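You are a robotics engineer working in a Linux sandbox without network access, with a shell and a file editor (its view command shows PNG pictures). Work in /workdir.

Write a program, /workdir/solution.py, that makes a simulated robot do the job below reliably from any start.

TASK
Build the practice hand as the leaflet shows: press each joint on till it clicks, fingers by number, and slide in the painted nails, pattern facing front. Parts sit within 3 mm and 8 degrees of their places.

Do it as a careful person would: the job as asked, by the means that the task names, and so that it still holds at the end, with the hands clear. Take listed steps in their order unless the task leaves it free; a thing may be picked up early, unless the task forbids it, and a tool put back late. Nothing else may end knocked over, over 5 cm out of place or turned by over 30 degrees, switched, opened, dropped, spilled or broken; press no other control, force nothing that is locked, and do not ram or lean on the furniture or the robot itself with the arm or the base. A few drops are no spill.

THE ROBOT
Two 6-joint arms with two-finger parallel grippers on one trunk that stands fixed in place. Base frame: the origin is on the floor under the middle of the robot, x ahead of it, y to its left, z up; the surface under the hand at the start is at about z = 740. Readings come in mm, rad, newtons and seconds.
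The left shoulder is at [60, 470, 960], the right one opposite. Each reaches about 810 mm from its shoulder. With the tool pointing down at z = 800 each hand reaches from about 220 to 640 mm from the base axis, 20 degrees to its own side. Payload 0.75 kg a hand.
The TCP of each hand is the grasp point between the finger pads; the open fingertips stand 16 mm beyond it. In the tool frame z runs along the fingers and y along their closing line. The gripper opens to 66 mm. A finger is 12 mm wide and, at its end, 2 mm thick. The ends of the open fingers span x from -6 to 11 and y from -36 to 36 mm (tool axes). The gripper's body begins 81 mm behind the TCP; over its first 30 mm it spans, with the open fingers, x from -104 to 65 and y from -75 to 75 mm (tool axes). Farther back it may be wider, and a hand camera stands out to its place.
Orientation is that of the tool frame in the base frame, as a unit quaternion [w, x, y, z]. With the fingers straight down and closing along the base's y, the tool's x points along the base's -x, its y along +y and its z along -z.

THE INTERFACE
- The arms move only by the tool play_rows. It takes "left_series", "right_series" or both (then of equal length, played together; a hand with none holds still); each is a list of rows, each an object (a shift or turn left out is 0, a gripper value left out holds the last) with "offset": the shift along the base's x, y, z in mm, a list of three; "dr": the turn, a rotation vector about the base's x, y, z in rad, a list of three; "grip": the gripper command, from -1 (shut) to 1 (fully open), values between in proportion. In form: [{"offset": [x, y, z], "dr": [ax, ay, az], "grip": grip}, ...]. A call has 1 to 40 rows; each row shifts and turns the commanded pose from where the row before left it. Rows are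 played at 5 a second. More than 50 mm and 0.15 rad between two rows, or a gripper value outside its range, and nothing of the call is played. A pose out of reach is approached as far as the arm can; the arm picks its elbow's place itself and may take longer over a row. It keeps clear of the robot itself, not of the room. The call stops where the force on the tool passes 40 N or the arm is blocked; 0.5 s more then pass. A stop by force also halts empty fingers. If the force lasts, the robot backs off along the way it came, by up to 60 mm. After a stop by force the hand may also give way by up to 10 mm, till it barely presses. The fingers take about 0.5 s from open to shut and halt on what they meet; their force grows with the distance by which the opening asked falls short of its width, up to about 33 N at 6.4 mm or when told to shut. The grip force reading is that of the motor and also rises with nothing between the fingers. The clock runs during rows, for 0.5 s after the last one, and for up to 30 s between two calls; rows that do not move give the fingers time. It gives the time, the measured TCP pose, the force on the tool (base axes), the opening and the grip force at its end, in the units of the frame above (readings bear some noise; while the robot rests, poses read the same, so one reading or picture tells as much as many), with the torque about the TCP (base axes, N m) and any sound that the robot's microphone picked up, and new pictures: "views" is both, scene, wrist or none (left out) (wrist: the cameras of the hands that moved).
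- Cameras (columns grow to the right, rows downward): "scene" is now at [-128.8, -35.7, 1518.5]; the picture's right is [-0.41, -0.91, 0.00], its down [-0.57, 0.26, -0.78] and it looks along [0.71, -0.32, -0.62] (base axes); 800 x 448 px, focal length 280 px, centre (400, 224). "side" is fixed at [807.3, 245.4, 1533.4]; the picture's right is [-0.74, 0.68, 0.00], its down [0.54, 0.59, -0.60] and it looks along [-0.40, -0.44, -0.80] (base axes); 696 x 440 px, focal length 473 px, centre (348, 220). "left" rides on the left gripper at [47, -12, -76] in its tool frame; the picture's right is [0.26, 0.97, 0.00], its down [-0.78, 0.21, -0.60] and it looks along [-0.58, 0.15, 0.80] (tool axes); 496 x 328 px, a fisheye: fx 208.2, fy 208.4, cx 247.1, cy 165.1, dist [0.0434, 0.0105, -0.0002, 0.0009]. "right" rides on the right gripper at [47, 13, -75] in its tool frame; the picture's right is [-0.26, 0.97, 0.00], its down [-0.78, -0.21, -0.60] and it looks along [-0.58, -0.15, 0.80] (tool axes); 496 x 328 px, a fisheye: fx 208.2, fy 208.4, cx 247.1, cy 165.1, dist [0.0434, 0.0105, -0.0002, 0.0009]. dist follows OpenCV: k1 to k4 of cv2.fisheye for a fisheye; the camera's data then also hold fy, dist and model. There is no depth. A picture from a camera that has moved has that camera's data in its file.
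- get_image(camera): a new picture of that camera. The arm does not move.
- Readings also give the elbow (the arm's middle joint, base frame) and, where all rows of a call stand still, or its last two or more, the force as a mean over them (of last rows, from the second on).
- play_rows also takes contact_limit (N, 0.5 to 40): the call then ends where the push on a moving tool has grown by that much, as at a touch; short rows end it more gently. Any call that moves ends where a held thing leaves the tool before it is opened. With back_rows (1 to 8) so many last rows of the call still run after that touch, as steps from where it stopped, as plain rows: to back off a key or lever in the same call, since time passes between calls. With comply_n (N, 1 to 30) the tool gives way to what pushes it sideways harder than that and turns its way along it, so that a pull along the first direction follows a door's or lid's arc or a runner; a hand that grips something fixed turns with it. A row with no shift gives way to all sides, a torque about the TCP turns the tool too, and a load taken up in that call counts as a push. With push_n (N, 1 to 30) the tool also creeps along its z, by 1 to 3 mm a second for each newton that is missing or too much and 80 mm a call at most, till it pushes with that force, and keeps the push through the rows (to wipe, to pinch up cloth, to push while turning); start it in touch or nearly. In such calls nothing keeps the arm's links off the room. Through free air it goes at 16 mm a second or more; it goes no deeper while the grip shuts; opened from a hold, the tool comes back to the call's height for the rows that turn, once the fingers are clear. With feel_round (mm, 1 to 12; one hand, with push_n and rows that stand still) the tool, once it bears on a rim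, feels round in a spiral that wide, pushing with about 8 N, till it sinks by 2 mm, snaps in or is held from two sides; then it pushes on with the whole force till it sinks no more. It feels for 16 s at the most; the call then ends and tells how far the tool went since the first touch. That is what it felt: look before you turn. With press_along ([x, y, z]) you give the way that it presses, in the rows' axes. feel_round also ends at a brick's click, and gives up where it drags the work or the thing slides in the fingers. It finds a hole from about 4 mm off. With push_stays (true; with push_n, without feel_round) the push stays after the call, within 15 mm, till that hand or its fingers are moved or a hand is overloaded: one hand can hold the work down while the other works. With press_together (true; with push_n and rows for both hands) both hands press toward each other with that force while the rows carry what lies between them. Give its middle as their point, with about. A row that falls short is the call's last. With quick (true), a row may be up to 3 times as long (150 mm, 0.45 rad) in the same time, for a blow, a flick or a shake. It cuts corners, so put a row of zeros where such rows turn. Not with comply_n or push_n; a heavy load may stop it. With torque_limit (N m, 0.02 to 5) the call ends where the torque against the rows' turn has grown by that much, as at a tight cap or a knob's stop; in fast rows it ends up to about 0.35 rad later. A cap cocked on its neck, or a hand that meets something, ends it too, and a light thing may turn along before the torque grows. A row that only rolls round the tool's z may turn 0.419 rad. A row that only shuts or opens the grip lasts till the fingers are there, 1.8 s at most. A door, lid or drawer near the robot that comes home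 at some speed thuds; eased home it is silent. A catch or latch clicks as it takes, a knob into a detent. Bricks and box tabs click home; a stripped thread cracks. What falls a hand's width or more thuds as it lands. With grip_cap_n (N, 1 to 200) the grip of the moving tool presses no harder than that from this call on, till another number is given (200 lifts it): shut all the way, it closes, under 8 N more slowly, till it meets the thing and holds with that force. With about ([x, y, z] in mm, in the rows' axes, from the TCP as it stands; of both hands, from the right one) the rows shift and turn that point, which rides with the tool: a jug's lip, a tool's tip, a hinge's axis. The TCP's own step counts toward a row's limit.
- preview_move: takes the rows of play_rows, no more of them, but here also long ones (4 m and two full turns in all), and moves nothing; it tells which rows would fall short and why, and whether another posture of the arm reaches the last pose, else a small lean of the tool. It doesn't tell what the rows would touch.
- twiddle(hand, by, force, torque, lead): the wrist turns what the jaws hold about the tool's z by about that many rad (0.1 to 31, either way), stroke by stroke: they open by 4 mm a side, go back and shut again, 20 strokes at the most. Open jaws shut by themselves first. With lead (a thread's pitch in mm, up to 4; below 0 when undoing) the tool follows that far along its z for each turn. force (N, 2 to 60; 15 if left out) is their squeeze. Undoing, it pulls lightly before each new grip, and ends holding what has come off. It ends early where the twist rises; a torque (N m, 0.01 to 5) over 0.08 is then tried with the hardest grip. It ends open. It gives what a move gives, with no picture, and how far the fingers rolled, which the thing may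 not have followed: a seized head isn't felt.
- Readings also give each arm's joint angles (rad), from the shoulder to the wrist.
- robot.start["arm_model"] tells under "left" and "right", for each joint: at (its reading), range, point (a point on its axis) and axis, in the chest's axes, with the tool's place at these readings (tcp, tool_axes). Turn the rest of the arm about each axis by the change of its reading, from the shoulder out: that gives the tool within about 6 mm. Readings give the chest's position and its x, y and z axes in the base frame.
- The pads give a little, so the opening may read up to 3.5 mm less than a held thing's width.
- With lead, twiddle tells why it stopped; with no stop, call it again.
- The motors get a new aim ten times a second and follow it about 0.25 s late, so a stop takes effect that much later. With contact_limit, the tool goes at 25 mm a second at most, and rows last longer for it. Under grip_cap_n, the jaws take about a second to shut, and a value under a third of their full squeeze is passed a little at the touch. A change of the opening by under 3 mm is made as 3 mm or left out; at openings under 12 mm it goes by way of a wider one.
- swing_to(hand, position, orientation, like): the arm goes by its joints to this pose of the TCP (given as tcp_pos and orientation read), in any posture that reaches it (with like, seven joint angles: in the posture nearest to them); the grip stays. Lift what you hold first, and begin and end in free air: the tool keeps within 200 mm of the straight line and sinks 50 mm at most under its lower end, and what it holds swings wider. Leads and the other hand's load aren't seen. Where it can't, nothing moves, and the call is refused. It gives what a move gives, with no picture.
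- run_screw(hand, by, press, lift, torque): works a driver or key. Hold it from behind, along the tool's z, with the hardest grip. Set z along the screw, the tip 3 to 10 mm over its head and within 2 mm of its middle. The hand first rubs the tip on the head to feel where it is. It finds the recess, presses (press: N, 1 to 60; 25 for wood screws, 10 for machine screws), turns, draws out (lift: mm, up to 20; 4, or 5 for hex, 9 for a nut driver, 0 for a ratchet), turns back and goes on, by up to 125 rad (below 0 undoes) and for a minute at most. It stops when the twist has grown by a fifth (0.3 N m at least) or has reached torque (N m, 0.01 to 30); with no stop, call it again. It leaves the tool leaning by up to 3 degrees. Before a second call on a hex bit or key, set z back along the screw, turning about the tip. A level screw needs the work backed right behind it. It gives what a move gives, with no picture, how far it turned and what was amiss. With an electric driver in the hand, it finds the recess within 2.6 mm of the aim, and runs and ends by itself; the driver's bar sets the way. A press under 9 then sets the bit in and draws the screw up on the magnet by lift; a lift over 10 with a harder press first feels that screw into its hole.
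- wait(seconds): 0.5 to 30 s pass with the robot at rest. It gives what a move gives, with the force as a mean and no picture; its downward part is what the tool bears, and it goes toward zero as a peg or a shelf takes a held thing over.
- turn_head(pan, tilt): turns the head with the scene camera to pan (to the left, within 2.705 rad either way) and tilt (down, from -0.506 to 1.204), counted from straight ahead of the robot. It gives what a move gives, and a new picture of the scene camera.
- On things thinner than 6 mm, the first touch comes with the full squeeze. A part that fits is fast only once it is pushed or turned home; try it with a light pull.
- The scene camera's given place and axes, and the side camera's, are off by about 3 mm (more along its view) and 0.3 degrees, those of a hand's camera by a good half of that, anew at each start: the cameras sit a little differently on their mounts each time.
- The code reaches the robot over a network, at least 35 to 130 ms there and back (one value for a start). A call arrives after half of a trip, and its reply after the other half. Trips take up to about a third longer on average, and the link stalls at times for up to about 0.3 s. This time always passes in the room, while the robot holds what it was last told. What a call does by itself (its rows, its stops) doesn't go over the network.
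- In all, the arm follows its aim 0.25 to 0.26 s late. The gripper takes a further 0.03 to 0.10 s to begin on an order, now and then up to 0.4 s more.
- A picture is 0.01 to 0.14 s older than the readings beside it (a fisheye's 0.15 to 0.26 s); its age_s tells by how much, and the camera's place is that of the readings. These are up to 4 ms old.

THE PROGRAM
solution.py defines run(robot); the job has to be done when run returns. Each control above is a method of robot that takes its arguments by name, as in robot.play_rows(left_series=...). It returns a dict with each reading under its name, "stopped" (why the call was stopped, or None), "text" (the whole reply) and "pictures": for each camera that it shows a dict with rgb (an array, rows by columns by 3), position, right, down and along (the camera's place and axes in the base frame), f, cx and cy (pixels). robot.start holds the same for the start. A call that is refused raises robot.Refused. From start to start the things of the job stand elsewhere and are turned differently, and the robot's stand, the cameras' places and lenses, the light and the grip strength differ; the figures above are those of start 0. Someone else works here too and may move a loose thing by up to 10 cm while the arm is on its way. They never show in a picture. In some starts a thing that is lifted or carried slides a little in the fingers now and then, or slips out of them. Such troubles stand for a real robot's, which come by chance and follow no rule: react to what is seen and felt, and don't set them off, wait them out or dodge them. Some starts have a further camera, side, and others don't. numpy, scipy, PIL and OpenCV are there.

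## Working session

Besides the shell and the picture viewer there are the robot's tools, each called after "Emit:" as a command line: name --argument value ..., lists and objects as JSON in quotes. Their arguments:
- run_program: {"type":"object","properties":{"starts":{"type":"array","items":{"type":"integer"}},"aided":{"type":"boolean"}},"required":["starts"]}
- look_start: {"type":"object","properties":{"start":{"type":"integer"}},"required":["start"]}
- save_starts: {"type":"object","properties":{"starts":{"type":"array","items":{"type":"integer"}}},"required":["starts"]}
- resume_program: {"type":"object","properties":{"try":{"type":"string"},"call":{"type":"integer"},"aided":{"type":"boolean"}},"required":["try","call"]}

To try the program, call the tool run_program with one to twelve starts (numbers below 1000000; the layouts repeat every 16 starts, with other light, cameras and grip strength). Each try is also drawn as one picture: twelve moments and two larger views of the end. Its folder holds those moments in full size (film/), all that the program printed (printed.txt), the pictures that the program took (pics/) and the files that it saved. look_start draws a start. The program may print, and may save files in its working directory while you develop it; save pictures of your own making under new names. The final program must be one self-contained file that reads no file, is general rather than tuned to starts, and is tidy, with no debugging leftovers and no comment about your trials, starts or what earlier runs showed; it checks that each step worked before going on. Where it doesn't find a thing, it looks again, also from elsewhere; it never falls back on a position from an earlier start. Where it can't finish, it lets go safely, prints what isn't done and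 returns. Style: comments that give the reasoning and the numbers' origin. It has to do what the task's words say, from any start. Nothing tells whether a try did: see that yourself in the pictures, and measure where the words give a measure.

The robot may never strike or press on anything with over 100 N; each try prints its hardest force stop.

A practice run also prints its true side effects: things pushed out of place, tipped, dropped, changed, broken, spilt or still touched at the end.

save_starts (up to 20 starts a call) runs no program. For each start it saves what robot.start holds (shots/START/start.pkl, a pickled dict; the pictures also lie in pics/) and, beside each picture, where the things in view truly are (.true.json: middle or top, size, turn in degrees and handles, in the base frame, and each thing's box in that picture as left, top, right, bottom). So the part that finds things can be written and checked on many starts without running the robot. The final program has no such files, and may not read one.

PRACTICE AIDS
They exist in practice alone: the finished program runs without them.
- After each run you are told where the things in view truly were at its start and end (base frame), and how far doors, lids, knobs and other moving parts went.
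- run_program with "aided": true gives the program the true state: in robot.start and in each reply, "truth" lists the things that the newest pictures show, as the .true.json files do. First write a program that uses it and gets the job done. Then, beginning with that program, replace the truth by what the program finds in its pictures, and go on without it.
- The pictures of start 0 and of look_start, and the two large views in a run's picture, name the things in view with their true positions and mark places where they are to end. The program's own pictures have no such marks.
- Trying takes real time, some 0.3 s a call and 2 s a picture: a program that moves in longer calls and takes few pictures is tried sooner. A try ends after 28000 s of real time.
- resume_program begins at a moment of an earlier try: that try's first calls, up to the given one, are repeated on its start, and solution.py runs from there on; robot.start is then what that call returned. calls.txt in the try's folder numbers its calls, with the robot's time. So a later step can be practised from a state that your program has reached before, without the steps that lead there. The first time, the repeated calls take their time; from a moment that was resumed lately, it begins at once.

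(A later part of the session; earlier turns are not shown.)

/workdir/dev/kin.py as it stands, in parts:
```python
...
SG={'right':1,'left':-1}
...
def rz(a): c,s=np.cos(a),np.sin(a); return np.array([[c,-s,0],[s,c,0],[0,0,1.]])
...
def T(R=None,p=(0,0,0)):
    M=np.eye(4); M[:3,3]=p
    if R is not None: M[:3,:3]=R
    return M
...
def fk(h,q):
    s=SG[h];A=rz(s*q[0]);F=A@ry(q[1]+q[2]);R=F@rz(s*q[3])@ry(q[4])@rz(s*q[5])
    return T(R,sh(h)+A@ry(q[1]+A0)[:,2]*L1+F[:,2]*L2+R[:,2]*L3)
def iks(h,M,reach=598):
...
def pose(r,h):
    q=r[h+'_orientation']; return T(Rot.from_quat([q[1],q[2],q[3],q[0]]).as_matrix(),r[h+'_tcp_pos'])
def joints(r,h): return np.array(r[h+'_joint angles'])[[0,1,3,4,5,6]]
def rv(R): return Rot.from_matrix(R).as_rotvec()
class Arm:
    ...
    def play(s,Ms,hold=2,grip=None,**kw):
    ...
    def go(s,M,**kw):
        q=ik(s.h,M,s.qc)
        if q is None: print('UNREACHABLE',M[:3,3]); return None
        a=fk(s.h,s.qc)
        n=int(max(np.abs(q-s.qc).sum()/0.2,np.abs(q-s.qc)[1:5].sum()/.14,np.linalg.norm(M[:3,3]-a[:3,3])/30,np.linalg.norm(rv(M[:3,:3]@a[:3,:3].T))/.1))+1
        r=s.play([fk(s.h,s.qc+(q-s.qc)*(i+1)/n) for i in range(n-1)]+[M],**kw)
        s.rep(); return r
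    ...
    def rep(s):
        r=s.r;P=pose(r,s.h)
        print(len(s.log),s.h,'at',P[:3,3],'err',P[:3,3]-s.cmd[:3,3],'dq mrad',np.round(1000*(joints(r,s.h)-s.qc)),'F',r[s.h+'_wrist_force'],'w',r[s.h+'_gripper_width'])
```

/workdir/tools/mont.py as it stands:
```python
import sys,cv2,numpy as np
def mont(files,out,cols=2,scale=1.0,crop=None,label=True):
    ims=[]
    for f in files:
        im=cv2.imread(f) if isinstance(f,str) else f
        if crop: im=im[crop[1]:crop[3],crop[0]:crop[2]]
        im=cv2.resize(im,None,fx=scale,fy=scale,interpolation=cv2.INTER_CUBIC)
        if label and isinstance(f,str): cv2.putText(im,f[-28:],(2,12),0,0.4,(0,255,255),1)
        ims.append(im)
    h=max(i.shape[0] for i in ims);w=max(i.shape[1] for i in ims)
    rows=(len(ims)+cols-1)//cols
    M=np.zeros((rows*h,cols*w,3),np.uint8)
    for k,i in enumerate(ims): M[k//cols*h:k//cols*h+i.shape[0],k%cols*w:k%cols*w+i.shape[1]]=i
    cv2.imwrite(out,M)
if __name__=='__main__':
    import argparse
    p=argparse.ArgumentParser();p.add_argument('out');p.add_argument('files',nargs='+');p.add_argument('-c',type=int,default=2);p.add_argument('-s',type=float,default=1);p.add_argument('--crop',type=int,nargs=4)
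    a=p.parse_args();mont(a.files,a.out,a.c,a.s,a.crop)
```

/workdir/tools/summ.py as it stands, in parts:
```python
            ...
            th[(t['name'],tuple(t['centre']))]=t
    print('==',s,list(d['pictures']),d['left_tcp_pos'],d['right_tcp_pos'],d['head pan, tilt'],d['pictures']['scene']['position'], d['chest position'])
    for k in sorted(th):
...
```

View /workdir/v/a.png

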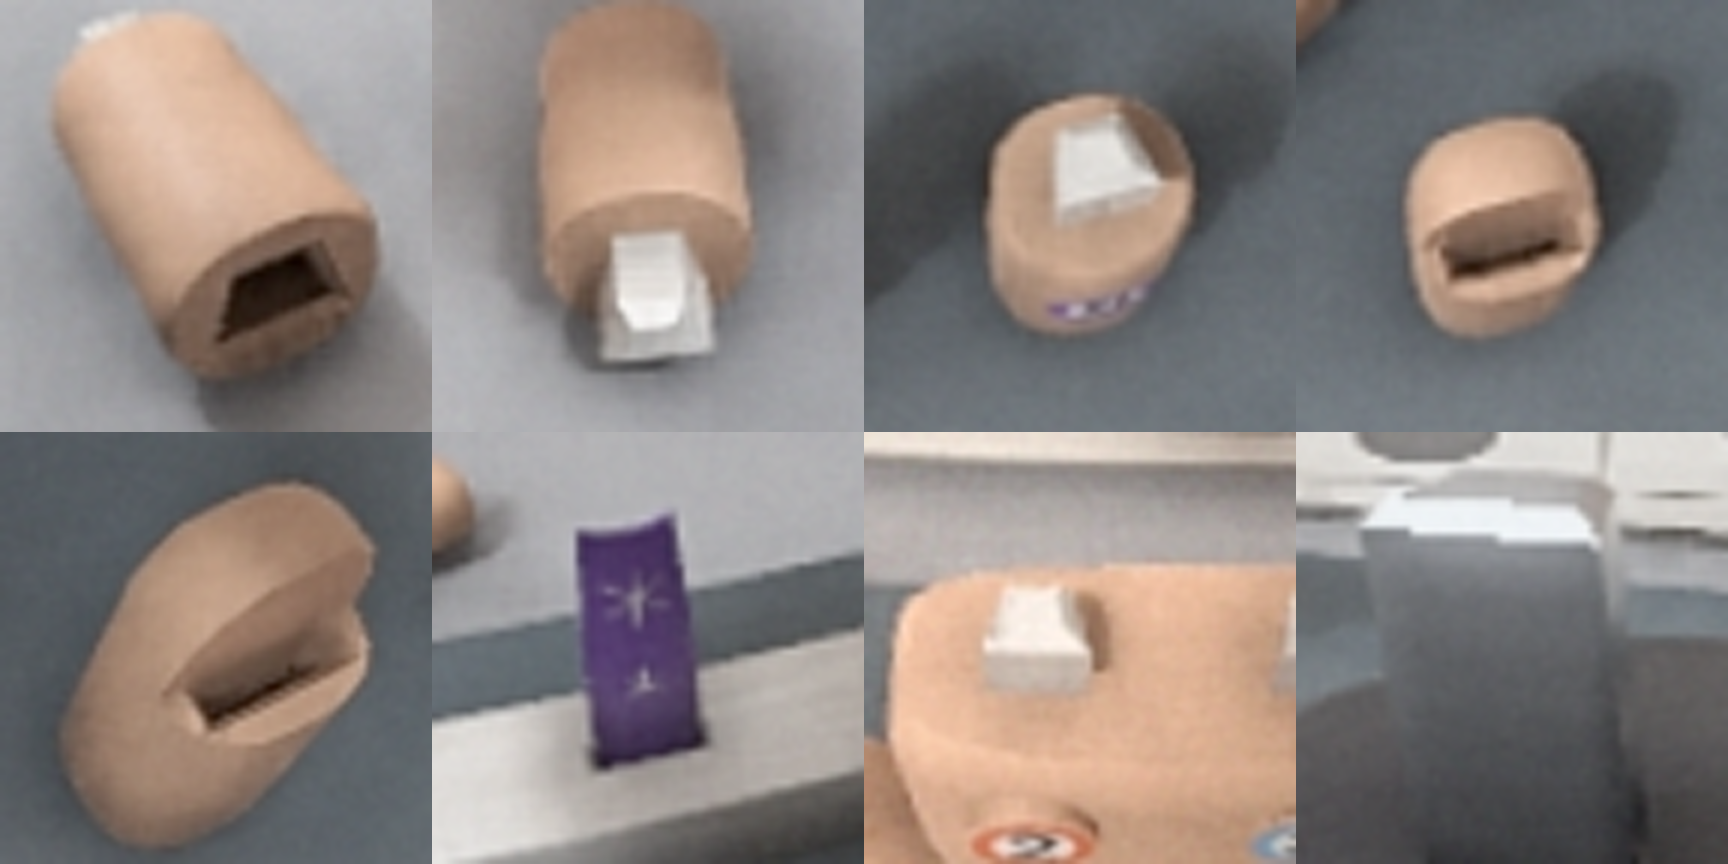

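```bash
cd /workdir; cat > dev/vis.py <<'E'
import numpy as np, cv2
from kin import *
PAINT={'skin':(200,150,118),'peg':(205,203,200),'board':(72,84,92),'table':(145,145,150),'stand':(55,53,55),'steel':(105,108,112),
 'rack':(205,203,200),'cuff':(110,150,110),'hole':(30,25,22),'grip':(32,32,33),'room':(170,168,168),
 'n1':(165,167,170),'n2':(190,80,45),'n3':(75,135,185),'n4':(190,85,135),'n5':(90,45,135),'label':(215,213,210)}
NAMES=list(PAINT);IDX={n:i for i,n in enumerate(NAMES)}
def _probes():
    C=np.array([PAINT[n] for n in NAMES],float);Y=C.mean(1);K=(C-Y[:,None])/Y[:,None]
    W=np.zeros((len(C),len(C),3));free=np.zeros((len(C),len(C)),bool)
    for a in range(len(C)):
        for b in range(len(C)):
            k=K[a]-K[b];l=np.log(Y[a]/Y[b])
            if np.linalg.norm(k)>0.25:
                W[a,b]=k/np.linalg.norm(k)
            elif abs(l)>0.4: W[a,b]=np.sign(l)*np.ones(3)/3
            else: W[a,b]=np.ones(3)/3;free[a,b]=True
    return W,free
PROBE,FREE=_probes()
def inv(M):
    R=M[:3,:3].T; return T(R,-R@M[:3,3])
def app(M,X): return X@M[:3,:3].T+M[:3,3]
class Solid:
    def __init__(s,rings,paint,draw='all'):
        V=np.array(rings,float);K,N=V.shape[:2];s.V=V.reshape(-1,3);s.paint=IDX[paint];s.draw=draw
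        s.c=(s.V.min(0)+s.V.max(0))/2;s.r=np.linalg.norm(s.V-s.c,axis=1).max()
        W=np.roll(V,-1,1)
        n=np.cross(W[1:]-V[:-1],V[1:]-W[:-1]).reshape(-1,3)
        cap=lambda R:np.cross(R-R.mean(0),np.roll(R,-1,0)-R.mean(0)).sum(0)
        n=np.vstack([n,-cap(V[0]),cap(V[-1])]);n/=np.linalg.norm(n,axis=1)[:,None]+1e-12
        if n[-1]@(V[-1].mean(0)-V[0].mean(0))<0: n=-n
        s.n=n;s.d=(s.V@n.T).max(0)
        i=np.arange(K*N).reshape(K,N);f=i[:-1];nf=f.size
        below=np.vstack([np.full((1,N),nf),f]);above=np.vstack([f,np.full((1,N),nf+1)])
        E=np.stack([i,np.roll(i,-1,1),below,above],-1)
        if draw=='sides': E=E[1:-1]
        if draw=='top': E=E[1:]
        if draw=='foot': E=E[:-1]
        s.E=np.vstack([E.reshape(-1,4),np.stack([i[:-1],i[1:],np.roll(f,1,1),f],-1).reshape(-1,4)])
    def outline(s,eye):
        if not s.draw: return s.E[:0,:2]
        see=s.n@eye>s.d
        return s.E[see[s.E[:,2]]!=see[s.E[:,3]],:2]
    def hit(s,eye,D):
        t=np.full(len(D),np.inf);o=s.c-eye;b=D@o
        k=np.nonzero((o@o-b*b<s.r**2)&(b>-s.r))[0]
        if len(k):
            den=D[k]@s.n.T;q=(s.d-s.n@eye)/np.where(np.abs(den)<1e-9,1e-9,den)
            t0=np.where(den<=-1e-9,q,-np.inf).max(1);t1=np.where(den>-1e-9,q,np.inf).min(1)
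            t[k]=np.where((t0<t1)&(t0>0),t0,np.inf)
        return t
class Mark:
    """closed outline on a surface, anticlockwise from outside"""
    def __init__(s,V,normal,inner,outer):
        s.V=np.array(V,float);s.n=np.broadcast_to(np.array(normal,float),s.V.shape);s.inner,s.outer=IDX[inner],IDX[outer]
        i=np.arange(len(s.V));s.E=np.stack([i,np.roll(i,-1)],1)
    def outline(s,eye):
        d=eye-s.V;return s.E[(d*s.n).sum(1)>0.25*np.linalg.norm(d,axis=1)]
class Frame:
    def __init__(s,M,parent=None,shapes=(),name=''):
        s.M,s.parent,s.shapes,s.name=M,parent,list(shapes),name
    def world(s): return s.M if s.parent is None else s.parent.world()@s.M
    def chain(s): return [s]+(s.parent.chain() if s.parent else [])
class View:
    def __init__(s,pic,frame):
        s.img=pic['rgb'].astype(np.float32);s.frame=frame
        s.f=np.array([pic['f'],pic.get('fy',pic['f'])]);s.c=np.array([pic['cx'],pic['cy']]);s.k=pic.get('dist')
        s.h,s.w=s.img.shape[:2];s.bodies=[]
    def _bend(s,t):
        k=s.k;t2=t*t;return 1+t2*(k[0]+t2*(k[1]+t2*(k[2]+t2*k[3])))
    def proj(s,X):
        if s.k is None: return s.c+s.f*X[:,:2]/np.maximum(X[:,2:],1)
        r=np.hypot(X[:,0],X[:,1])+1e-9;t=np.arctan2(r,X[:,2])
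        return s.c+s.f*X[:,:2]*(t*s._bend(t)/r)[:,None]
    def rays(s,U):
        x=(U-s.c)/s.f
        if s.k is None:
            D=np.c_[x,np.ones(len(x))];return D/np.linalg.norm(D,axis=1)[:,None]
        r=np.hypot(x[:,0],x[:,1])+1e-9;t=r
        for _ in range(6): t=r/s._bend(t)
        return np.c_[x*(np.sin(t)/r)[:,None],np.cos(t)]
    def inside(s,U,m=4):
        ok=(U[:,0]>m)&(U[:,0]<s.w-1-m)&(U[:,1]>m)&(U[:,1]<s.h-1-m)
        return ok if s.k is None else ok&(np.linalg.norm(U-s.c,axis=1)<235-m)
    def cast(s,D):
        C=s.frame.world();best=np.full(len(D),np.inf);paint=np.full(len(D),IDX['room']);who=np.full(len(D),-1)
        for j,b in enumerate(s.bodies):
            A=inv(b.world())@C;Db=D@A[:3,:3].T
            for p in b.shapes:
                if isinstance(p,Solid):
                    t=p.hit(A[:3,3],Db);k=t<best;best[k]=t[k];paint[k]=p.paint;who[k]=j
        return best,paint,who
    def samples(s,bodies,gap=3.):
        Ci=inv(s.frame.world());out=[]
        for j,b in enumerate(bodies):
            A=Ci@b.world();eye=inv(A)[:3,3]
            for m,p in enumerate(b.shapes):
                E=p.outline(eye)
                if not len(E): continue
                a,c=p.V[E[:,0]],p.V[E[:,1]]
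                d=c-a;t=np.clip(((eye-a)*d).sum(1)/((d*d).sum(1)+1e-9),0,1)
                ra,rc=a-eye,c-eye
                ang=np.arctan2(np.linalg.norm(np.cross(ra,rc),axis=1),(ra*rc).sum(1))
                L=ang*s.f[0];L=np.where(L>60,np.sqrt(60*L),L);cum=np.r_[0,np.cumsum(L)]
                g=min(gap,max(cum[-1]/16,1.));at=np.arange(g/2,cum[-1],g)
                if not len(at): continue
                e=np.searchsorted(cum,at)-1;t=(at-cum[e])/L[e]
                X=a[e]+d[e]*t[:,None];mk=isinstance(p,Mark)
                out.append((X,app(A,X),d[e]@A[:3,:3].T,np.tile([j,m,p.inner if mk else -1,p.outer if mk else -1],(len(e),1)),E[e],t))
        if not out: return None
        X,Xc,Tn,tag,E,t=[np.concatenate(z) for z in zip(*out)]
        U=s.proj(Xc);k=s.inside(U)&(Xc[:,2]>10)
        X,Xc,Tn,tag,E,t,U=[z[k] for z in(X,Xc,Tn,tag,E,t,U)]
        if not len(U): return None
        d=s.proj(Xc+.01*Tn/np.linalg.norm(Tn,axis=1)[:,None])-U;d/=np.linalg.norm(d,axis=1)[:,None]+1e-12
        N=np.c_[d[:,1],-d[:,0]];dist=np.linalg.norm(Xc,axis=1)
        dep,paint,who=[z.reshape(3,-1) for z in s.cast(np.vstack([Xc/dist[:,None],s.rays(U+1.2*N),s.rays(U-1.2*N)]))]
        mk=tag[:,2]>=0
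        a=np.where(mk,tag[:,2],paint[1]);b=np.where(mk,tag[:,3],paint[2])
        own=np.array([s.bodies.index(x) if x in s.bodies else -2 for x in bodies])[tag[:,0]]
        ok=dep[0]>dist-np.where(mk,1.5,.3)
        ok&=~((who[1:]!=own)&(dep[1:]<dist-6)&(paint[1:]!=IDX['table'])&(paint[1:]!=IDX['board'])).any(0)
        ok&=(a!=b)|(np.abs(np.minimum(dep[1],1e4)-np.minimum(dep[2],1e4))>12)&(a==IDX['skin'])
        return {n:z[ok] for n,z in dict(X=X,U=U,N=N,a=a,b=b,body=tag[:,0],shape=tag[:,1],E=E,t=t,dist=dist).items()}
    def response(s,S,offs,shift=(0,0)):
        U,N=S['U']+shift,S['N'];Tn=np.c_[-N[:,1],N[:,0]]
        o=np.r_[offs[0]-1,offs[0]-.5,offs,offs[-1]+.5,offs[-1]+1]
        P=0
        for k in(-1,0,1):
            G=(U[:,None]+N[:,None]*o[None,:,None]+k*Tn[:,None]).astype(np.float32)
            P=P+cv2.remap(s.img,G,None,cv2.INTER_CUBIC,borderMode=cv2.BORDER_REPLICATE)/3
        c=(P*PROBE[S['a'],S['b']][:,None]).sum(2)
        g=(c[:,4:]+c[:,3:-1]-c[:,1:-3]-c[:,:-4])/2
        g=np.where(FREE[S['a'],S['b']][:,None],np.abs(g),g)
        return g/(P.mean((1,2))[:,None]+25)
    def edges(s,S,reach):
        offs=np.arange(-reach-.5,reach+.6,.5);g=s.response(S,offs)
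        m=g[:,1:-1];peak=(m>=g[:,:-2])&(m>g[:,2:])
        sc=np.where(peak,np.minimum(m,.15+.2*m)*np.exp(-.5*(offs[1:-1]/reach)**2),0)
        i=sc.argmax(1)+1;r=np.arange(len(i));l,c,h=g[r,i-1],g[r,i],g[r,i+1]
        off=offs[i]+.25*(l-h)/np.minimum(l-2*c+h,-1e-9)
        w=np.clip((c-.025)/.06,0,1)*(sc.max(1)>0)*np.where(FREE[S['a'],S['b']],.3,1)
        return np.where(w>0,off,0),w
    def best_shift(s,S,reach,stride=1):
        im=cv2.GaussianBlur(s.img,(0,0),.6+.6*stride);Y=cv2.blur(im.mean(2),(7,7))[...,None]+25
        G=np.dstack([cv2.Sobel(im,cv2.CV_32F,1,0)/Y,cv2.Sobel(im,cv2.CV_32F,0,1)/Y])*(1+stride)/6
        d=np.arange(-reach,reach+1,stride);acc=np.zeros((len(d),len(d)));G=np.pad(G,((reach,reach),(reach,reach),(0,0)))
        for (u,v),n,a,b in zip(np.round(S['U']).astype(int),S['N'],S['a'],S['b']):
            if FREE[a,b]: continue
            acc+=np.clip(G[v:v+2*reach+1:stride,u:u+2*reach+1:stride]@np.outer(n,PROBE[a,b]).ravel(),-.05,.12)
        acc-=np.hypot(*np.meshgrid(d,d))**2/reach**2*.1*max(acc.max(),1e-6)
        j,i=np.unravel_index(acc.argmax(),acc.shape);return np.array([d[i],d[j]],float)
def twist(x): return T(Rot.from_rotvec(x[3:]).as_matrix(),x[:3])
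def untwist(M): return np.r_[M[:3,3],rv(M[:3,:3])]
def rows_for(view,S,bodies,goal,free):
    C=view.frame.world();Xw=np.zeros_like(S['X'])
    for j,b in enumerate(bodies):
        k=S['body']==j;Xw[k]=app(b.world(),S['X'][k])
    Xc=app(inv(C),Xw);U=view.proj(Xc);N=S['N']
    g=np.stack([((view.proj(Xc+.01*e)-U)*N).sum(1)/.01 for e in np.eye(3)],1)@C[:3,:3].T
    J=np.zeros((len(U),6*len(free)));cam=view.frame.chain()
    for i,f in enumerate(free):
        sg=np.array([float(f in b.chain())-float(f in cam) for b in bodies])[S['body']]
        if sg.any():
            W=f.world();J[:,6*i:6*i+6]=np.c_[g@W[:3,:3],np.cross(Xw-W[:3,3],g)@W[:3,:3]]*sg[:,None]
    return J,((goal-U)*N).sum(1)
def fit(jobs,free,reaches=(6,4,2.5,2),shift=None):
    """jobs: [(view,bodies)], free: {frame: 6 sigmas (own axes)}"""
    fr=list(free);M0=[f.M.copy() for f in fr]
    P=np.concatenate([1/np.array(free[f],float)**2 for f in fr]);info=[]
    for it,reach in enumerate(reaches):
        obs=[]
        for view,bodies in jobs:
            S=view.samples(bodies)
            if S is None or not len(S['U']): continue
            if it==0 and shift:
                S['U']=S['U']+view.best_shift(S,shift,2 if shift>12 else 1)
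            off,w=view.edges(S,reach);obs.append((view,bodies,S,S['U']+S['N']*off[:,None],w))
        for k in range(5):
            H=np.diag(P);b=-P*np.concatenate([untwist(inv(m)@f.M) for m,f in zip(M0,fr)]);info=[]
            sig=max(.45,reach*.3*.7**k)
            for view,bodies,S,goal,w in obs:
                J,r=rows_for(view,S,bodies,goal,fr)
                ww=w/(1+(r/sig)**2)/(2*sig)**2 if (k or it) else w/(2*sig)**2
                H+=(J.T*ww)@J;b+=J.T@(ww*r);info.append((view,S,r,w))
            x=np.linalg.solve(H,b)
            for i,f in enumerate(fr): f.M=f.M@twist(x[6*i:6*i+6])
    return info,H
def quality(info):
    if not info: return 0.,0
    good=np.concatenate([(np.abs(r)<.9)&(w>0) for v,S,r,w in info]);k=np.concatenate([~FREE[S['a'],S['b']] for v,S,r,w in info])
    return (good[k].mean() if k.any() else 0.),int(k.sum())
def draw(view,bodies,scale=2,box=None,info=None,gap=3.):
    im=cv2.resize((255*(view.img[:,:,::-1]/255)**.8).astype(np.uint8),None,fx=scale,fy=scale,interpolation=cv2.INTER_CUBIC)
    S=view.samples(bodies,gap)
    if S is not None and len(S['U']):
        off,w=view.edges(S,2)
        for u,o,ww in zip(S['U'],off,w):
            col=(0,255,0) if abs(o)<.6 and ww>0 else (0,0,255) if ww>0 else (255,100,0)
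            cv2.circle(im,tuple(np.round(((u+.5)*scale-.5)*4).astype(int)),3 if scale<4 else 5,col,-1,cv2.LINE_AA,2)
    if box is not None:
        im=np.pad(im,((100*scale,)*2,(100*scale,)*2,(0,0)));b=[int((x+100)*scale) for x in box];im=im[b[1]:b[3],b[0]:b[2]]
    return np.ascontiguousarray(im[::-1,::-1]) if view.k is not None else im
E
cat > dev/shapes.py <<'E'
from vis import *
def oval(w,d,z,n=24,x=0,y=0,e=2.):
    a=(np.arange(n)+.5)*2*np.pi/n;c,s=np.cos(a),np.sin(a);g=1/np.cos(np.pi/n)**.66
    return np.c_[x+g*w/2*np.sign(c)*np.abs(c)**(2/e),y+g*d/2*np.sign(s)*np.abs(s)**(2/e),np.full(n,z)]
def trap(wf,wb,y0,y1,z,x=0,i=0):
    return np.array([[x-wf/2+1.3*i,y0+i,z],[x+wf/2-1.3*i,y0+i,z],[x+wb/2-.75*i,y1-i,z],[x-wb/2+.75*i,y1-i,z]])
def box(x0,x1,y0,y1,z0,z1,paint,draw='all'):
    return Solid([[[x0,y0,z],[x1,y0,z],[x1,y1,z],[x0,y1,z]] for z in(z0,z1)],paint,draw)
P=dict(hw=9.5,hb=5.5,hy0=-3.5,hy1=3.5,hz=5.,hi=1.,
 rx0=94.,rx1=286.,ry0=53.,ry1=71.,rz=18.,
 sr=58.,sz=15.,sz0=12.,si=2.,qw=27.,qb=18.,qy0=-7.,qy1=7.,qz=57.,qi=1.5,
 pw=10.5,pb=6.,py0=-4.,py1=4.,pz=9.,pc=2.,pi=1.,
 fw=18.,fd=17.,fwt=17.5,fdt=16.5,fe=2.,lr=5.5,lz=.5,
 nw=12.,nwt=12.,n0=0.,
 tw=19.,td=17.,te=2.,tz=22.,tw1=18.,td1=16.5,ty=-2.,tw2=16.,tb2=7.,tw3=12.5,tb3=5.,tw4=6.,tb4=1.5,tf4=-2.,
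 cw=57.,cd=42.,ce=2.,ci=1.5,cz=1.5,kw=29.,kb=19.,ky0=-8.,ky1=8.)
def peg(P,x,z,y=0):
    f=lambda zz,i:trap(P['pw'],P['pb'],P['py0']+y,P['py1']+y,zz,x,i)
    return Solid([f(z,0),f(z+P['pz']-P['pc'],0),f(z+P['pz'],P['pi'])],'peg')
def board(P):
    S=[box(-900,900,-500,600,-30,-8,'table',None),box(-300,300,-105,105,-8,0,'board'),box(P['rx0'],P['rx1'],P['ry0'],P['ry1'],0,P['rz'],'rack')]
    for y in(-68,-5):
        for k in range(5):
            S.append(Solid([trap(P['hw'],P['hb'],y+P['hy0'],y+P['hy1'],z,110+40*k,i) for z,i in((0,0),(P['hz'],P['hi']))],'peg'))
    return S
def stand(P):
    d=2*P['sr'];f=lambda z,i:trap(P['qw'],P['qb'],P['qy0'],P['qy1'],z,0,i)
    return [Solid([oval(d,d,0,48),oval(d,d,P['sz0'],48),oval(d-2*P['si'],d-2*P['si'],P['sz'],48)],'stand'),Solid([f(P['sz'],0),f(P['qz'],0),f(60,P['qi'])],'steel')]
LEN={1:37,2:53,3:62,4:57,5:44}
def finger(P,n):
    L=LEN[n]-P['pz'];a=np.arange(20)*np.pi/10;x=P['lr']*np.cos(a);w=(P['fw']+P['fwt'])/4;d=(P['fd']+P['fdt'])/4
    t=x/w;V=np.c_[w*np.sin(t),-d*np.cos(t)-.1,L*P['lz']+P['lr']*np.sin(a)]
    S=[Solid([oval(P['fw'],P['fd'],0,e=P['fe']),oval(P['fwt'],P['fdt'],L,e=P['fe'])],'skin'),peg(P,0,L),Mark(V,np.c_[np.sin(t),-np.cos(t),0*t],'n%d'%n,'skin')]
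    return S
def nail(P,n):
    return [Solid([[[-w/2,.9,z],[-w/4,-.6,z],[w/4,-.6,z],[w/2,.9,z]] for z,w in((0,P['nw']),(38,P['nwt']))],'n%d'%n)]
def half(w,yf,yb,z,n=13):
    a=np.linspace(0,np.pi,n);return np.c_[w/2*np.cos(a),yf+(yb-yf)*np.sin(a)**.85,np.full(n,z)]
def tip(P):
    return [Solid([oval(P['tw'],P['td'],0,e=P['te']),oval(P['tw1'],P['td1'],P['tz'],e=P['te'])],'skin'),
      Solid([half(P['tw1'],P['ty'],P['td1']/2,P['tz']),half(P['tw2'],P['ty'],P['tb2'],29),half(P['tw3'],P['ty'],P['tb3'],33),half(P['tw4'],P['tf4'],P['tb4'],36)],'skin','top')]
def cuff(P):
    w,d,i=P['cw'],P['cd'],2*P['ci'];o=lambda z,i:oval(w-i,d-i,z,36,e=P['ce'])
    return [Solid([o(0,i),o(P['cz'],0),o(22-P['cz'],0),o(22,i)],'cuff'),Mark(trap(P['kw'],P['kb'],P['ky0'],P['ky1'],22),(0,0,1),'hole','cuff')]
def jaw(sg):
    # inner face at y=0, outward = sg
    R=[[[x0,0,z],[x1,0,z],[x1,sg*t,z],[x0,sg*t,z]] for z,x0,x1,t in((-62,-32,30,34),(-30,-20,21,22),(17,-7,12,4))]
    return [Solid(R,'grip',None)]
E
cat > dev/load.py <<'E'
import sys,json,glob,pickle,os
sys.path.insert(0,'/workdir/dev');sys.path.insert(0,'/workdir/tools')
from shapes import *
from mont import mont
def campose(pic):
    R=np.c_[pic['right'],pic['down'],pic['along']];u,_,v=np.linalg.svd(R);return T(u@v,pic['position'])
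def shots(run):
    out=[]
    for i,e in enumerate(pickle.load(open(f'/workdir/runs/{run}/log.pkl','rb'))):
        r=e['r']
        for h,pic in r.get('pictures',{}).items():
            if h in SG: out.append(dict(i=i+1,h=h,r=r,pic=pic,qc=e['qc'],q=joints(r,h)))
    return out
def mkview(s,bodies):
    P=pose(s['r'],s['h']);C=campose(s['pic'])
    tool=Frame(P);cam=Frame(inv(P)@C,tool);v=View(s['pic'],cam);w=s['r'][s['h']+'_gripper_width']/2
    v.tool=tool;v.read=P;v.jaws=[Frame(T(p=(0,sg*w,0)),tool,jaw(sg)) for sg in(1,-1)];v.bodies=list(bodies)+v.jaws;v.s=s
    return v
def up(x,y,z,yaw=-90): return T(rz(np.radians(yaw)),(x,y,z))
E
cat > dev/t1.py <<'E'
from load import *
import time
B=Frame(up(543,-48,748),None,board(P));St=Frame(T(),B,stand(P))
bod=[B,St]+[Frame(up(475,y,748),None,finger(P,n)) for n,y in((2,-158),(4,-198),(5,-238))]+[Frame(up(538,y,748),None,tip(P)) for y in(-158,-238)]
bod+=[Frame(up(605,-158-40*k,750),None,nail(P,n)) for k,n in enumerate((4,3,1,5,2))]+[Frame(up(499,63,748,16),None,cuff(P))]
ims=[]
for s in shots('004_start4'):
    v=mkview(s,bod);t=time.time()
    info,H=fit([(v,bod)],{v.tool:[6,6,6,.06,.06,.06]},reaches=(8,6,4,3,2),shift=30)
    d=v.tool.M@inv(v.read)
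    print(s['i'],s['h'],v.tool.M[:3,3]-v.read[:3,3],np.degrees(rv(d[:3,:3])),quality(info),round(time.time()-t,2))
    ims.append(draw(v,bod,2,(70,10,430,280)))
mont([ims[i] for i in(0,2,10,12,14,18)],'/workdir/v/a.png',2)
E
cd dev; python3 t1.py
```

```text
2 right [ 0.68 -0.26 -2.73] [-1.97 -1.   -0.02] (np.float64(0.7158878504672898), 535) 0.09
3 right [ 2.29  2.36 -1.09] [-1.37 -0.63  0.33] (np.float64(0.6843137254901961), 510) 0.08
4 right [ 2.75  4.45 -0.57] [-0.31 -1.24  0.67] (np.float64(0.610752688172043), 465) 0.07
5 right [-0.4   0.27 -0.73] [-1.73  0.25  0.52] (np.float64(0.5815899581589958), 239) 0.07
6 right [-2.53 -1.33 -1.27] [-2.36  0.18  0.43] (np.float64(0.6735537190082644), 242) 0.06
7 right [-0.39 -3.74  0.26] [-1.78  1.45  0.93] (np.float64(0.650887573964497), 338) 0.06
8 right [-5.23  0.23 -4.67] [-0.81  1.06  1.56] (np.float64(0.7163120567375887), 141) 0.06
10 right [ 3.79 -0.78 -1.8 ] [-2.83 -2.08  0.29] (np.float64(0.5740740740740741), 54) 0.04
12 right [-2.78 -0.05 -2.21] [-2.18 -0.02  0.92] (np.float64(0.6774193548387096), 186) 0.05
14 right [-1.69 -0.62 -2.26] [-2.99 -0.75 -0.19] (np.float64(0.6298850574712643), 435) 0.07
15 right [-1.43 -1.09 -2.5 ] [-2.51 -0.34 -0.1 ] (np.float64(0.5518018018018018), 444) 0.07
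16 right [-4.99  0.04 -2.88] [-3.23 -3.08 -0.55] (np.float64(0.5857142857142857), 280) 0.06
17 right [-3.16 -1.9  -2.02] [-2.29 -1.53 -0.51] (np.float64(0.5024752475247525), 404) 0.06
18 right [-3.08  1.58 -2.26] [-2.44 -2.63 -0.31] (np.float64(0.5163636363636364), 275) 0.05
19 right [-0.99  3.45 -1.16] [-2.2  -0.53 -0.54] (np.float64(0.59375), 192) 0.05
21 right [-1.75  3.93  0.79] [-1.73  0.31 -0.39] (np.float64(0.5060240963855421), 83) 0.04
23 right [0. 0. 0.] [0. 0. 0.] (0.0, 0) 0.01
24 right [-2.98 -2.14 -6.51] [-1.15 -1.19 -0.44] (np.float64(0.6153846153846154), 351) 0.06
25 right [-3.5   1.33 -6.75] [-1.55 -1.    0.42] (np.float64(0.5916398713826366), 311) 0.06
27 right [-0.29  1.63 -1.79] [-1.16 -1.92  0.25] (np.float64(0.6415094339622641), 477) 0.07
29 left [ 1.64  5.27 -0.09] [-2.76  3.17  0.24] (np.float64(0.5720164609053497), 243) 0.06
30 left [ 3.14 13.56 -5.33] [-1.13  3.75  2.48] (np.float64(0.6265822784810127), 158) 0.04
31 left [5.75 9.29 2.53] [0.9  3.76 4.65] (np.float64(0.8070175438596491), 57) 0.04
32 left [-0.06 12.16  6.24] [0.95 1.98 3.97] (np.float64(0.673469387755102), 49) 0.04
34 left [ 2.69  7.47 -1.18] [-2.97  3.37 -0.11] (np.float64(0.6865671641791045), 134) 0.05
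35 left [-0.4   5.15  0.27] [-3.68  2.72 -0.42] (np.float64(0.7339449541284404), 109) 0.04
37 left [ 6.61  7.13 13.72] [-5.08 -0.17  1.23] (np.float64(0.5625), 176) 0.06
39 left [0. 0. 0.] [0. 0. 0.] (0.0, 0) 0.01
40 left [0. 0. 0.] [0. 0. 0.] (0.0, 0) 0.01
```

View /workdir/v/a.png

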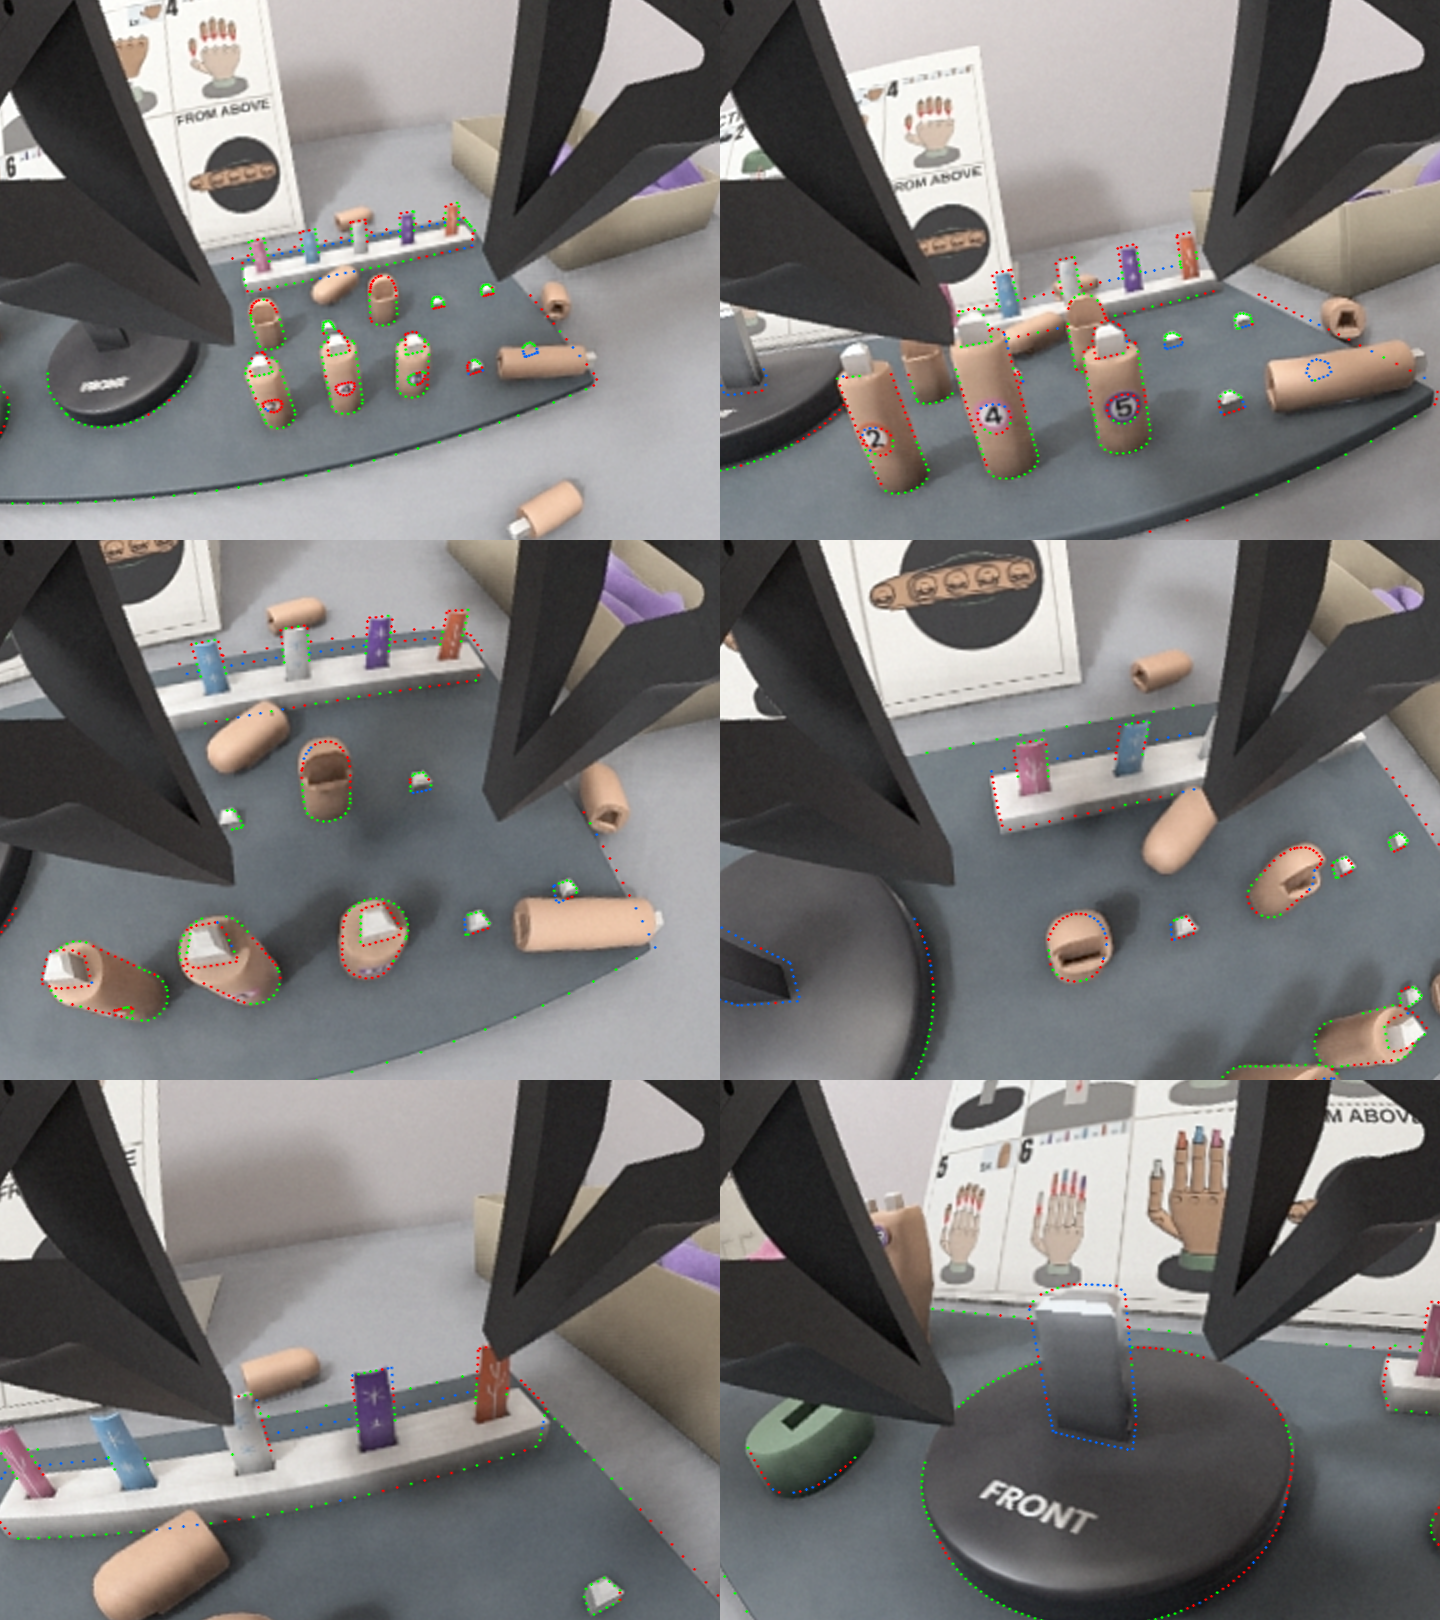

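```bash
cd /workdir; cat > solution.py <<'E'
import sys; sys.path.insert(0,'/workdir/dev')
from kin import *
from vis import app,inv
import pickle
def grid(x,y,z):
    return np.array([[a,b,c] for a in np.linspace(*x,4) for b in np.linspace(*y,6) for c in np.linspace(*z,2)])
G=np.vstack([grid((-6,11),(-36,36),(0,16)),grid((-25,25),(-60,60),(-60,-30)),grid((-40,40),(-75,75),(-111,-81)),grid((-104,-50),(-25,25),(-140,-81)),grid((30,65),(-30,30),(-111,-65)),grid((-35,35),(-35,35),(-260,-150))])
BOX=[((0,-900,0),(1200,900,768)),((455,-335,0),(620,-140,812)),((530,-65,0),(556,-30,810)),((565,65,0),(610,210,845)),((540,-700,0),(900,-400,830)),((540,280,0),(900,600,830))]
def clear(M,m=22):
    X=app(M,G)
    for a,b in BOX:
        if ((X>np.array(a)-m)&(X<np.array(b)+m)).all(1).any(): return False
    return (X[:,0]<700+(X[:,2]-740)*.5-m).all() and (X[:,1]>-520).all() and not ((X[:,0]<250)&(X[:,2]<900)).any()
def run(robot):
    log=[];R=Arm(robot,'right',log);L=Arm(robot,'left',log)
    rng=np.random.default_rng(int(robot.start['left_tcp_pos'][0]))
    def tour(A,targets,home):
        h=A.h;Ms=[];cam=np.array([47,13*SG[h],-75])
        for t,n in targets:
            k=0
            for _ in range(20000):
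                Rr=tool(rng.uniform(-180,180),rng.uniform(0,70),rng.choice([0,0,0,180,90,-90])+rng.normal()*10)
                d=np.array([rng.uniform(-25,25),rng.uniform(-10,10),rng.uniform(-5,25)])
                d=d+(d-cam)*rng.uniform(0,.6)
                M=T(Rr,np.array(t)-Rr@d);q=iks(h,M,590)
                q=[x for x in q if abs(x[3])<1.7]
                if q and clear(M):
                    Ms.append(q[0]);k+=1
                    if k>=n: break
        def free(a,b): return all(clear(fk(h,a+(b-a)*t),18) for t in np.linspace(0,1,30))
        def mv(q,**kw):
            n=int(np.abs(q-A.qc).sum()/.14)+1;a=A.qc
            n=max(n,int(np.abs(q-a)[:3].sum()*800/45)+1)
            A.play([fk(h,a+(q-a)*(i+1)/n) for i in range(n)],**kw);A.rep()
        while Ms:
            Ms.sort(key=lambda q:np.abs(q-A.qc).sum());q=Ms.pop(0)
            if not free(A.qc,q):
                m=(A.qc+q)/2
                for up in(.15,.3,.45,.6):
                    w=m+[0,-up,0,0,0,0]
                    if free(A.qc,w) and free(w,q): mv(w,hold=0);break
                else: continue
            mv(q,views='wrist')
        mv(A.qc+[0,-.3,0,0,0,0],hold=0);A.go(home)
    L.go(T(tool(0,0),[330,330,1000]))
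    tour(R,[((538,-238,770),12),((538,-158,770),8),((475,-198,785),12),((605,-238,775),8),((543,-48,790),10),((400,-250,750),6)],T(tool(0,0),[330,-330,1000]))
    tour(L,[((588,138,830),12),((588,190,805),6),((588,120,780),8),((495,90,760),10),((543,-48,790),6)],T(tool(0,0),[330,330,1000]))
    # one hand seen by the other
    L.go(T(tool(-60,60),[420,110,930]))
    for az,tilt,roll,g in((0,0,0,1),(45,0,0,1),(90,0,0,-1),(135,0,0,1),(-45,0,0,-1),(40,45,0,1),(40,45,180,1)):
        R.go(T(tool(az,tilt,roll),[460,-60,890]),grip=g)
        r=robot.get_image(camera='left'); r=dict(R.r,pictures=r['pictures']);log.append(dict(h='left',qc=L.qc,cmd=L.cmd,r=r))
    R.go(T(tool(20,20),[440,-160,930]))
    for g in(-1,-.7,-.4,0,.5,1):
        R.play([],grip=g,hold=4,views='wrist');R.rep()
    pickle.dump(log,open('log.pkl','wb'))
E
```

```text
(no output)
```

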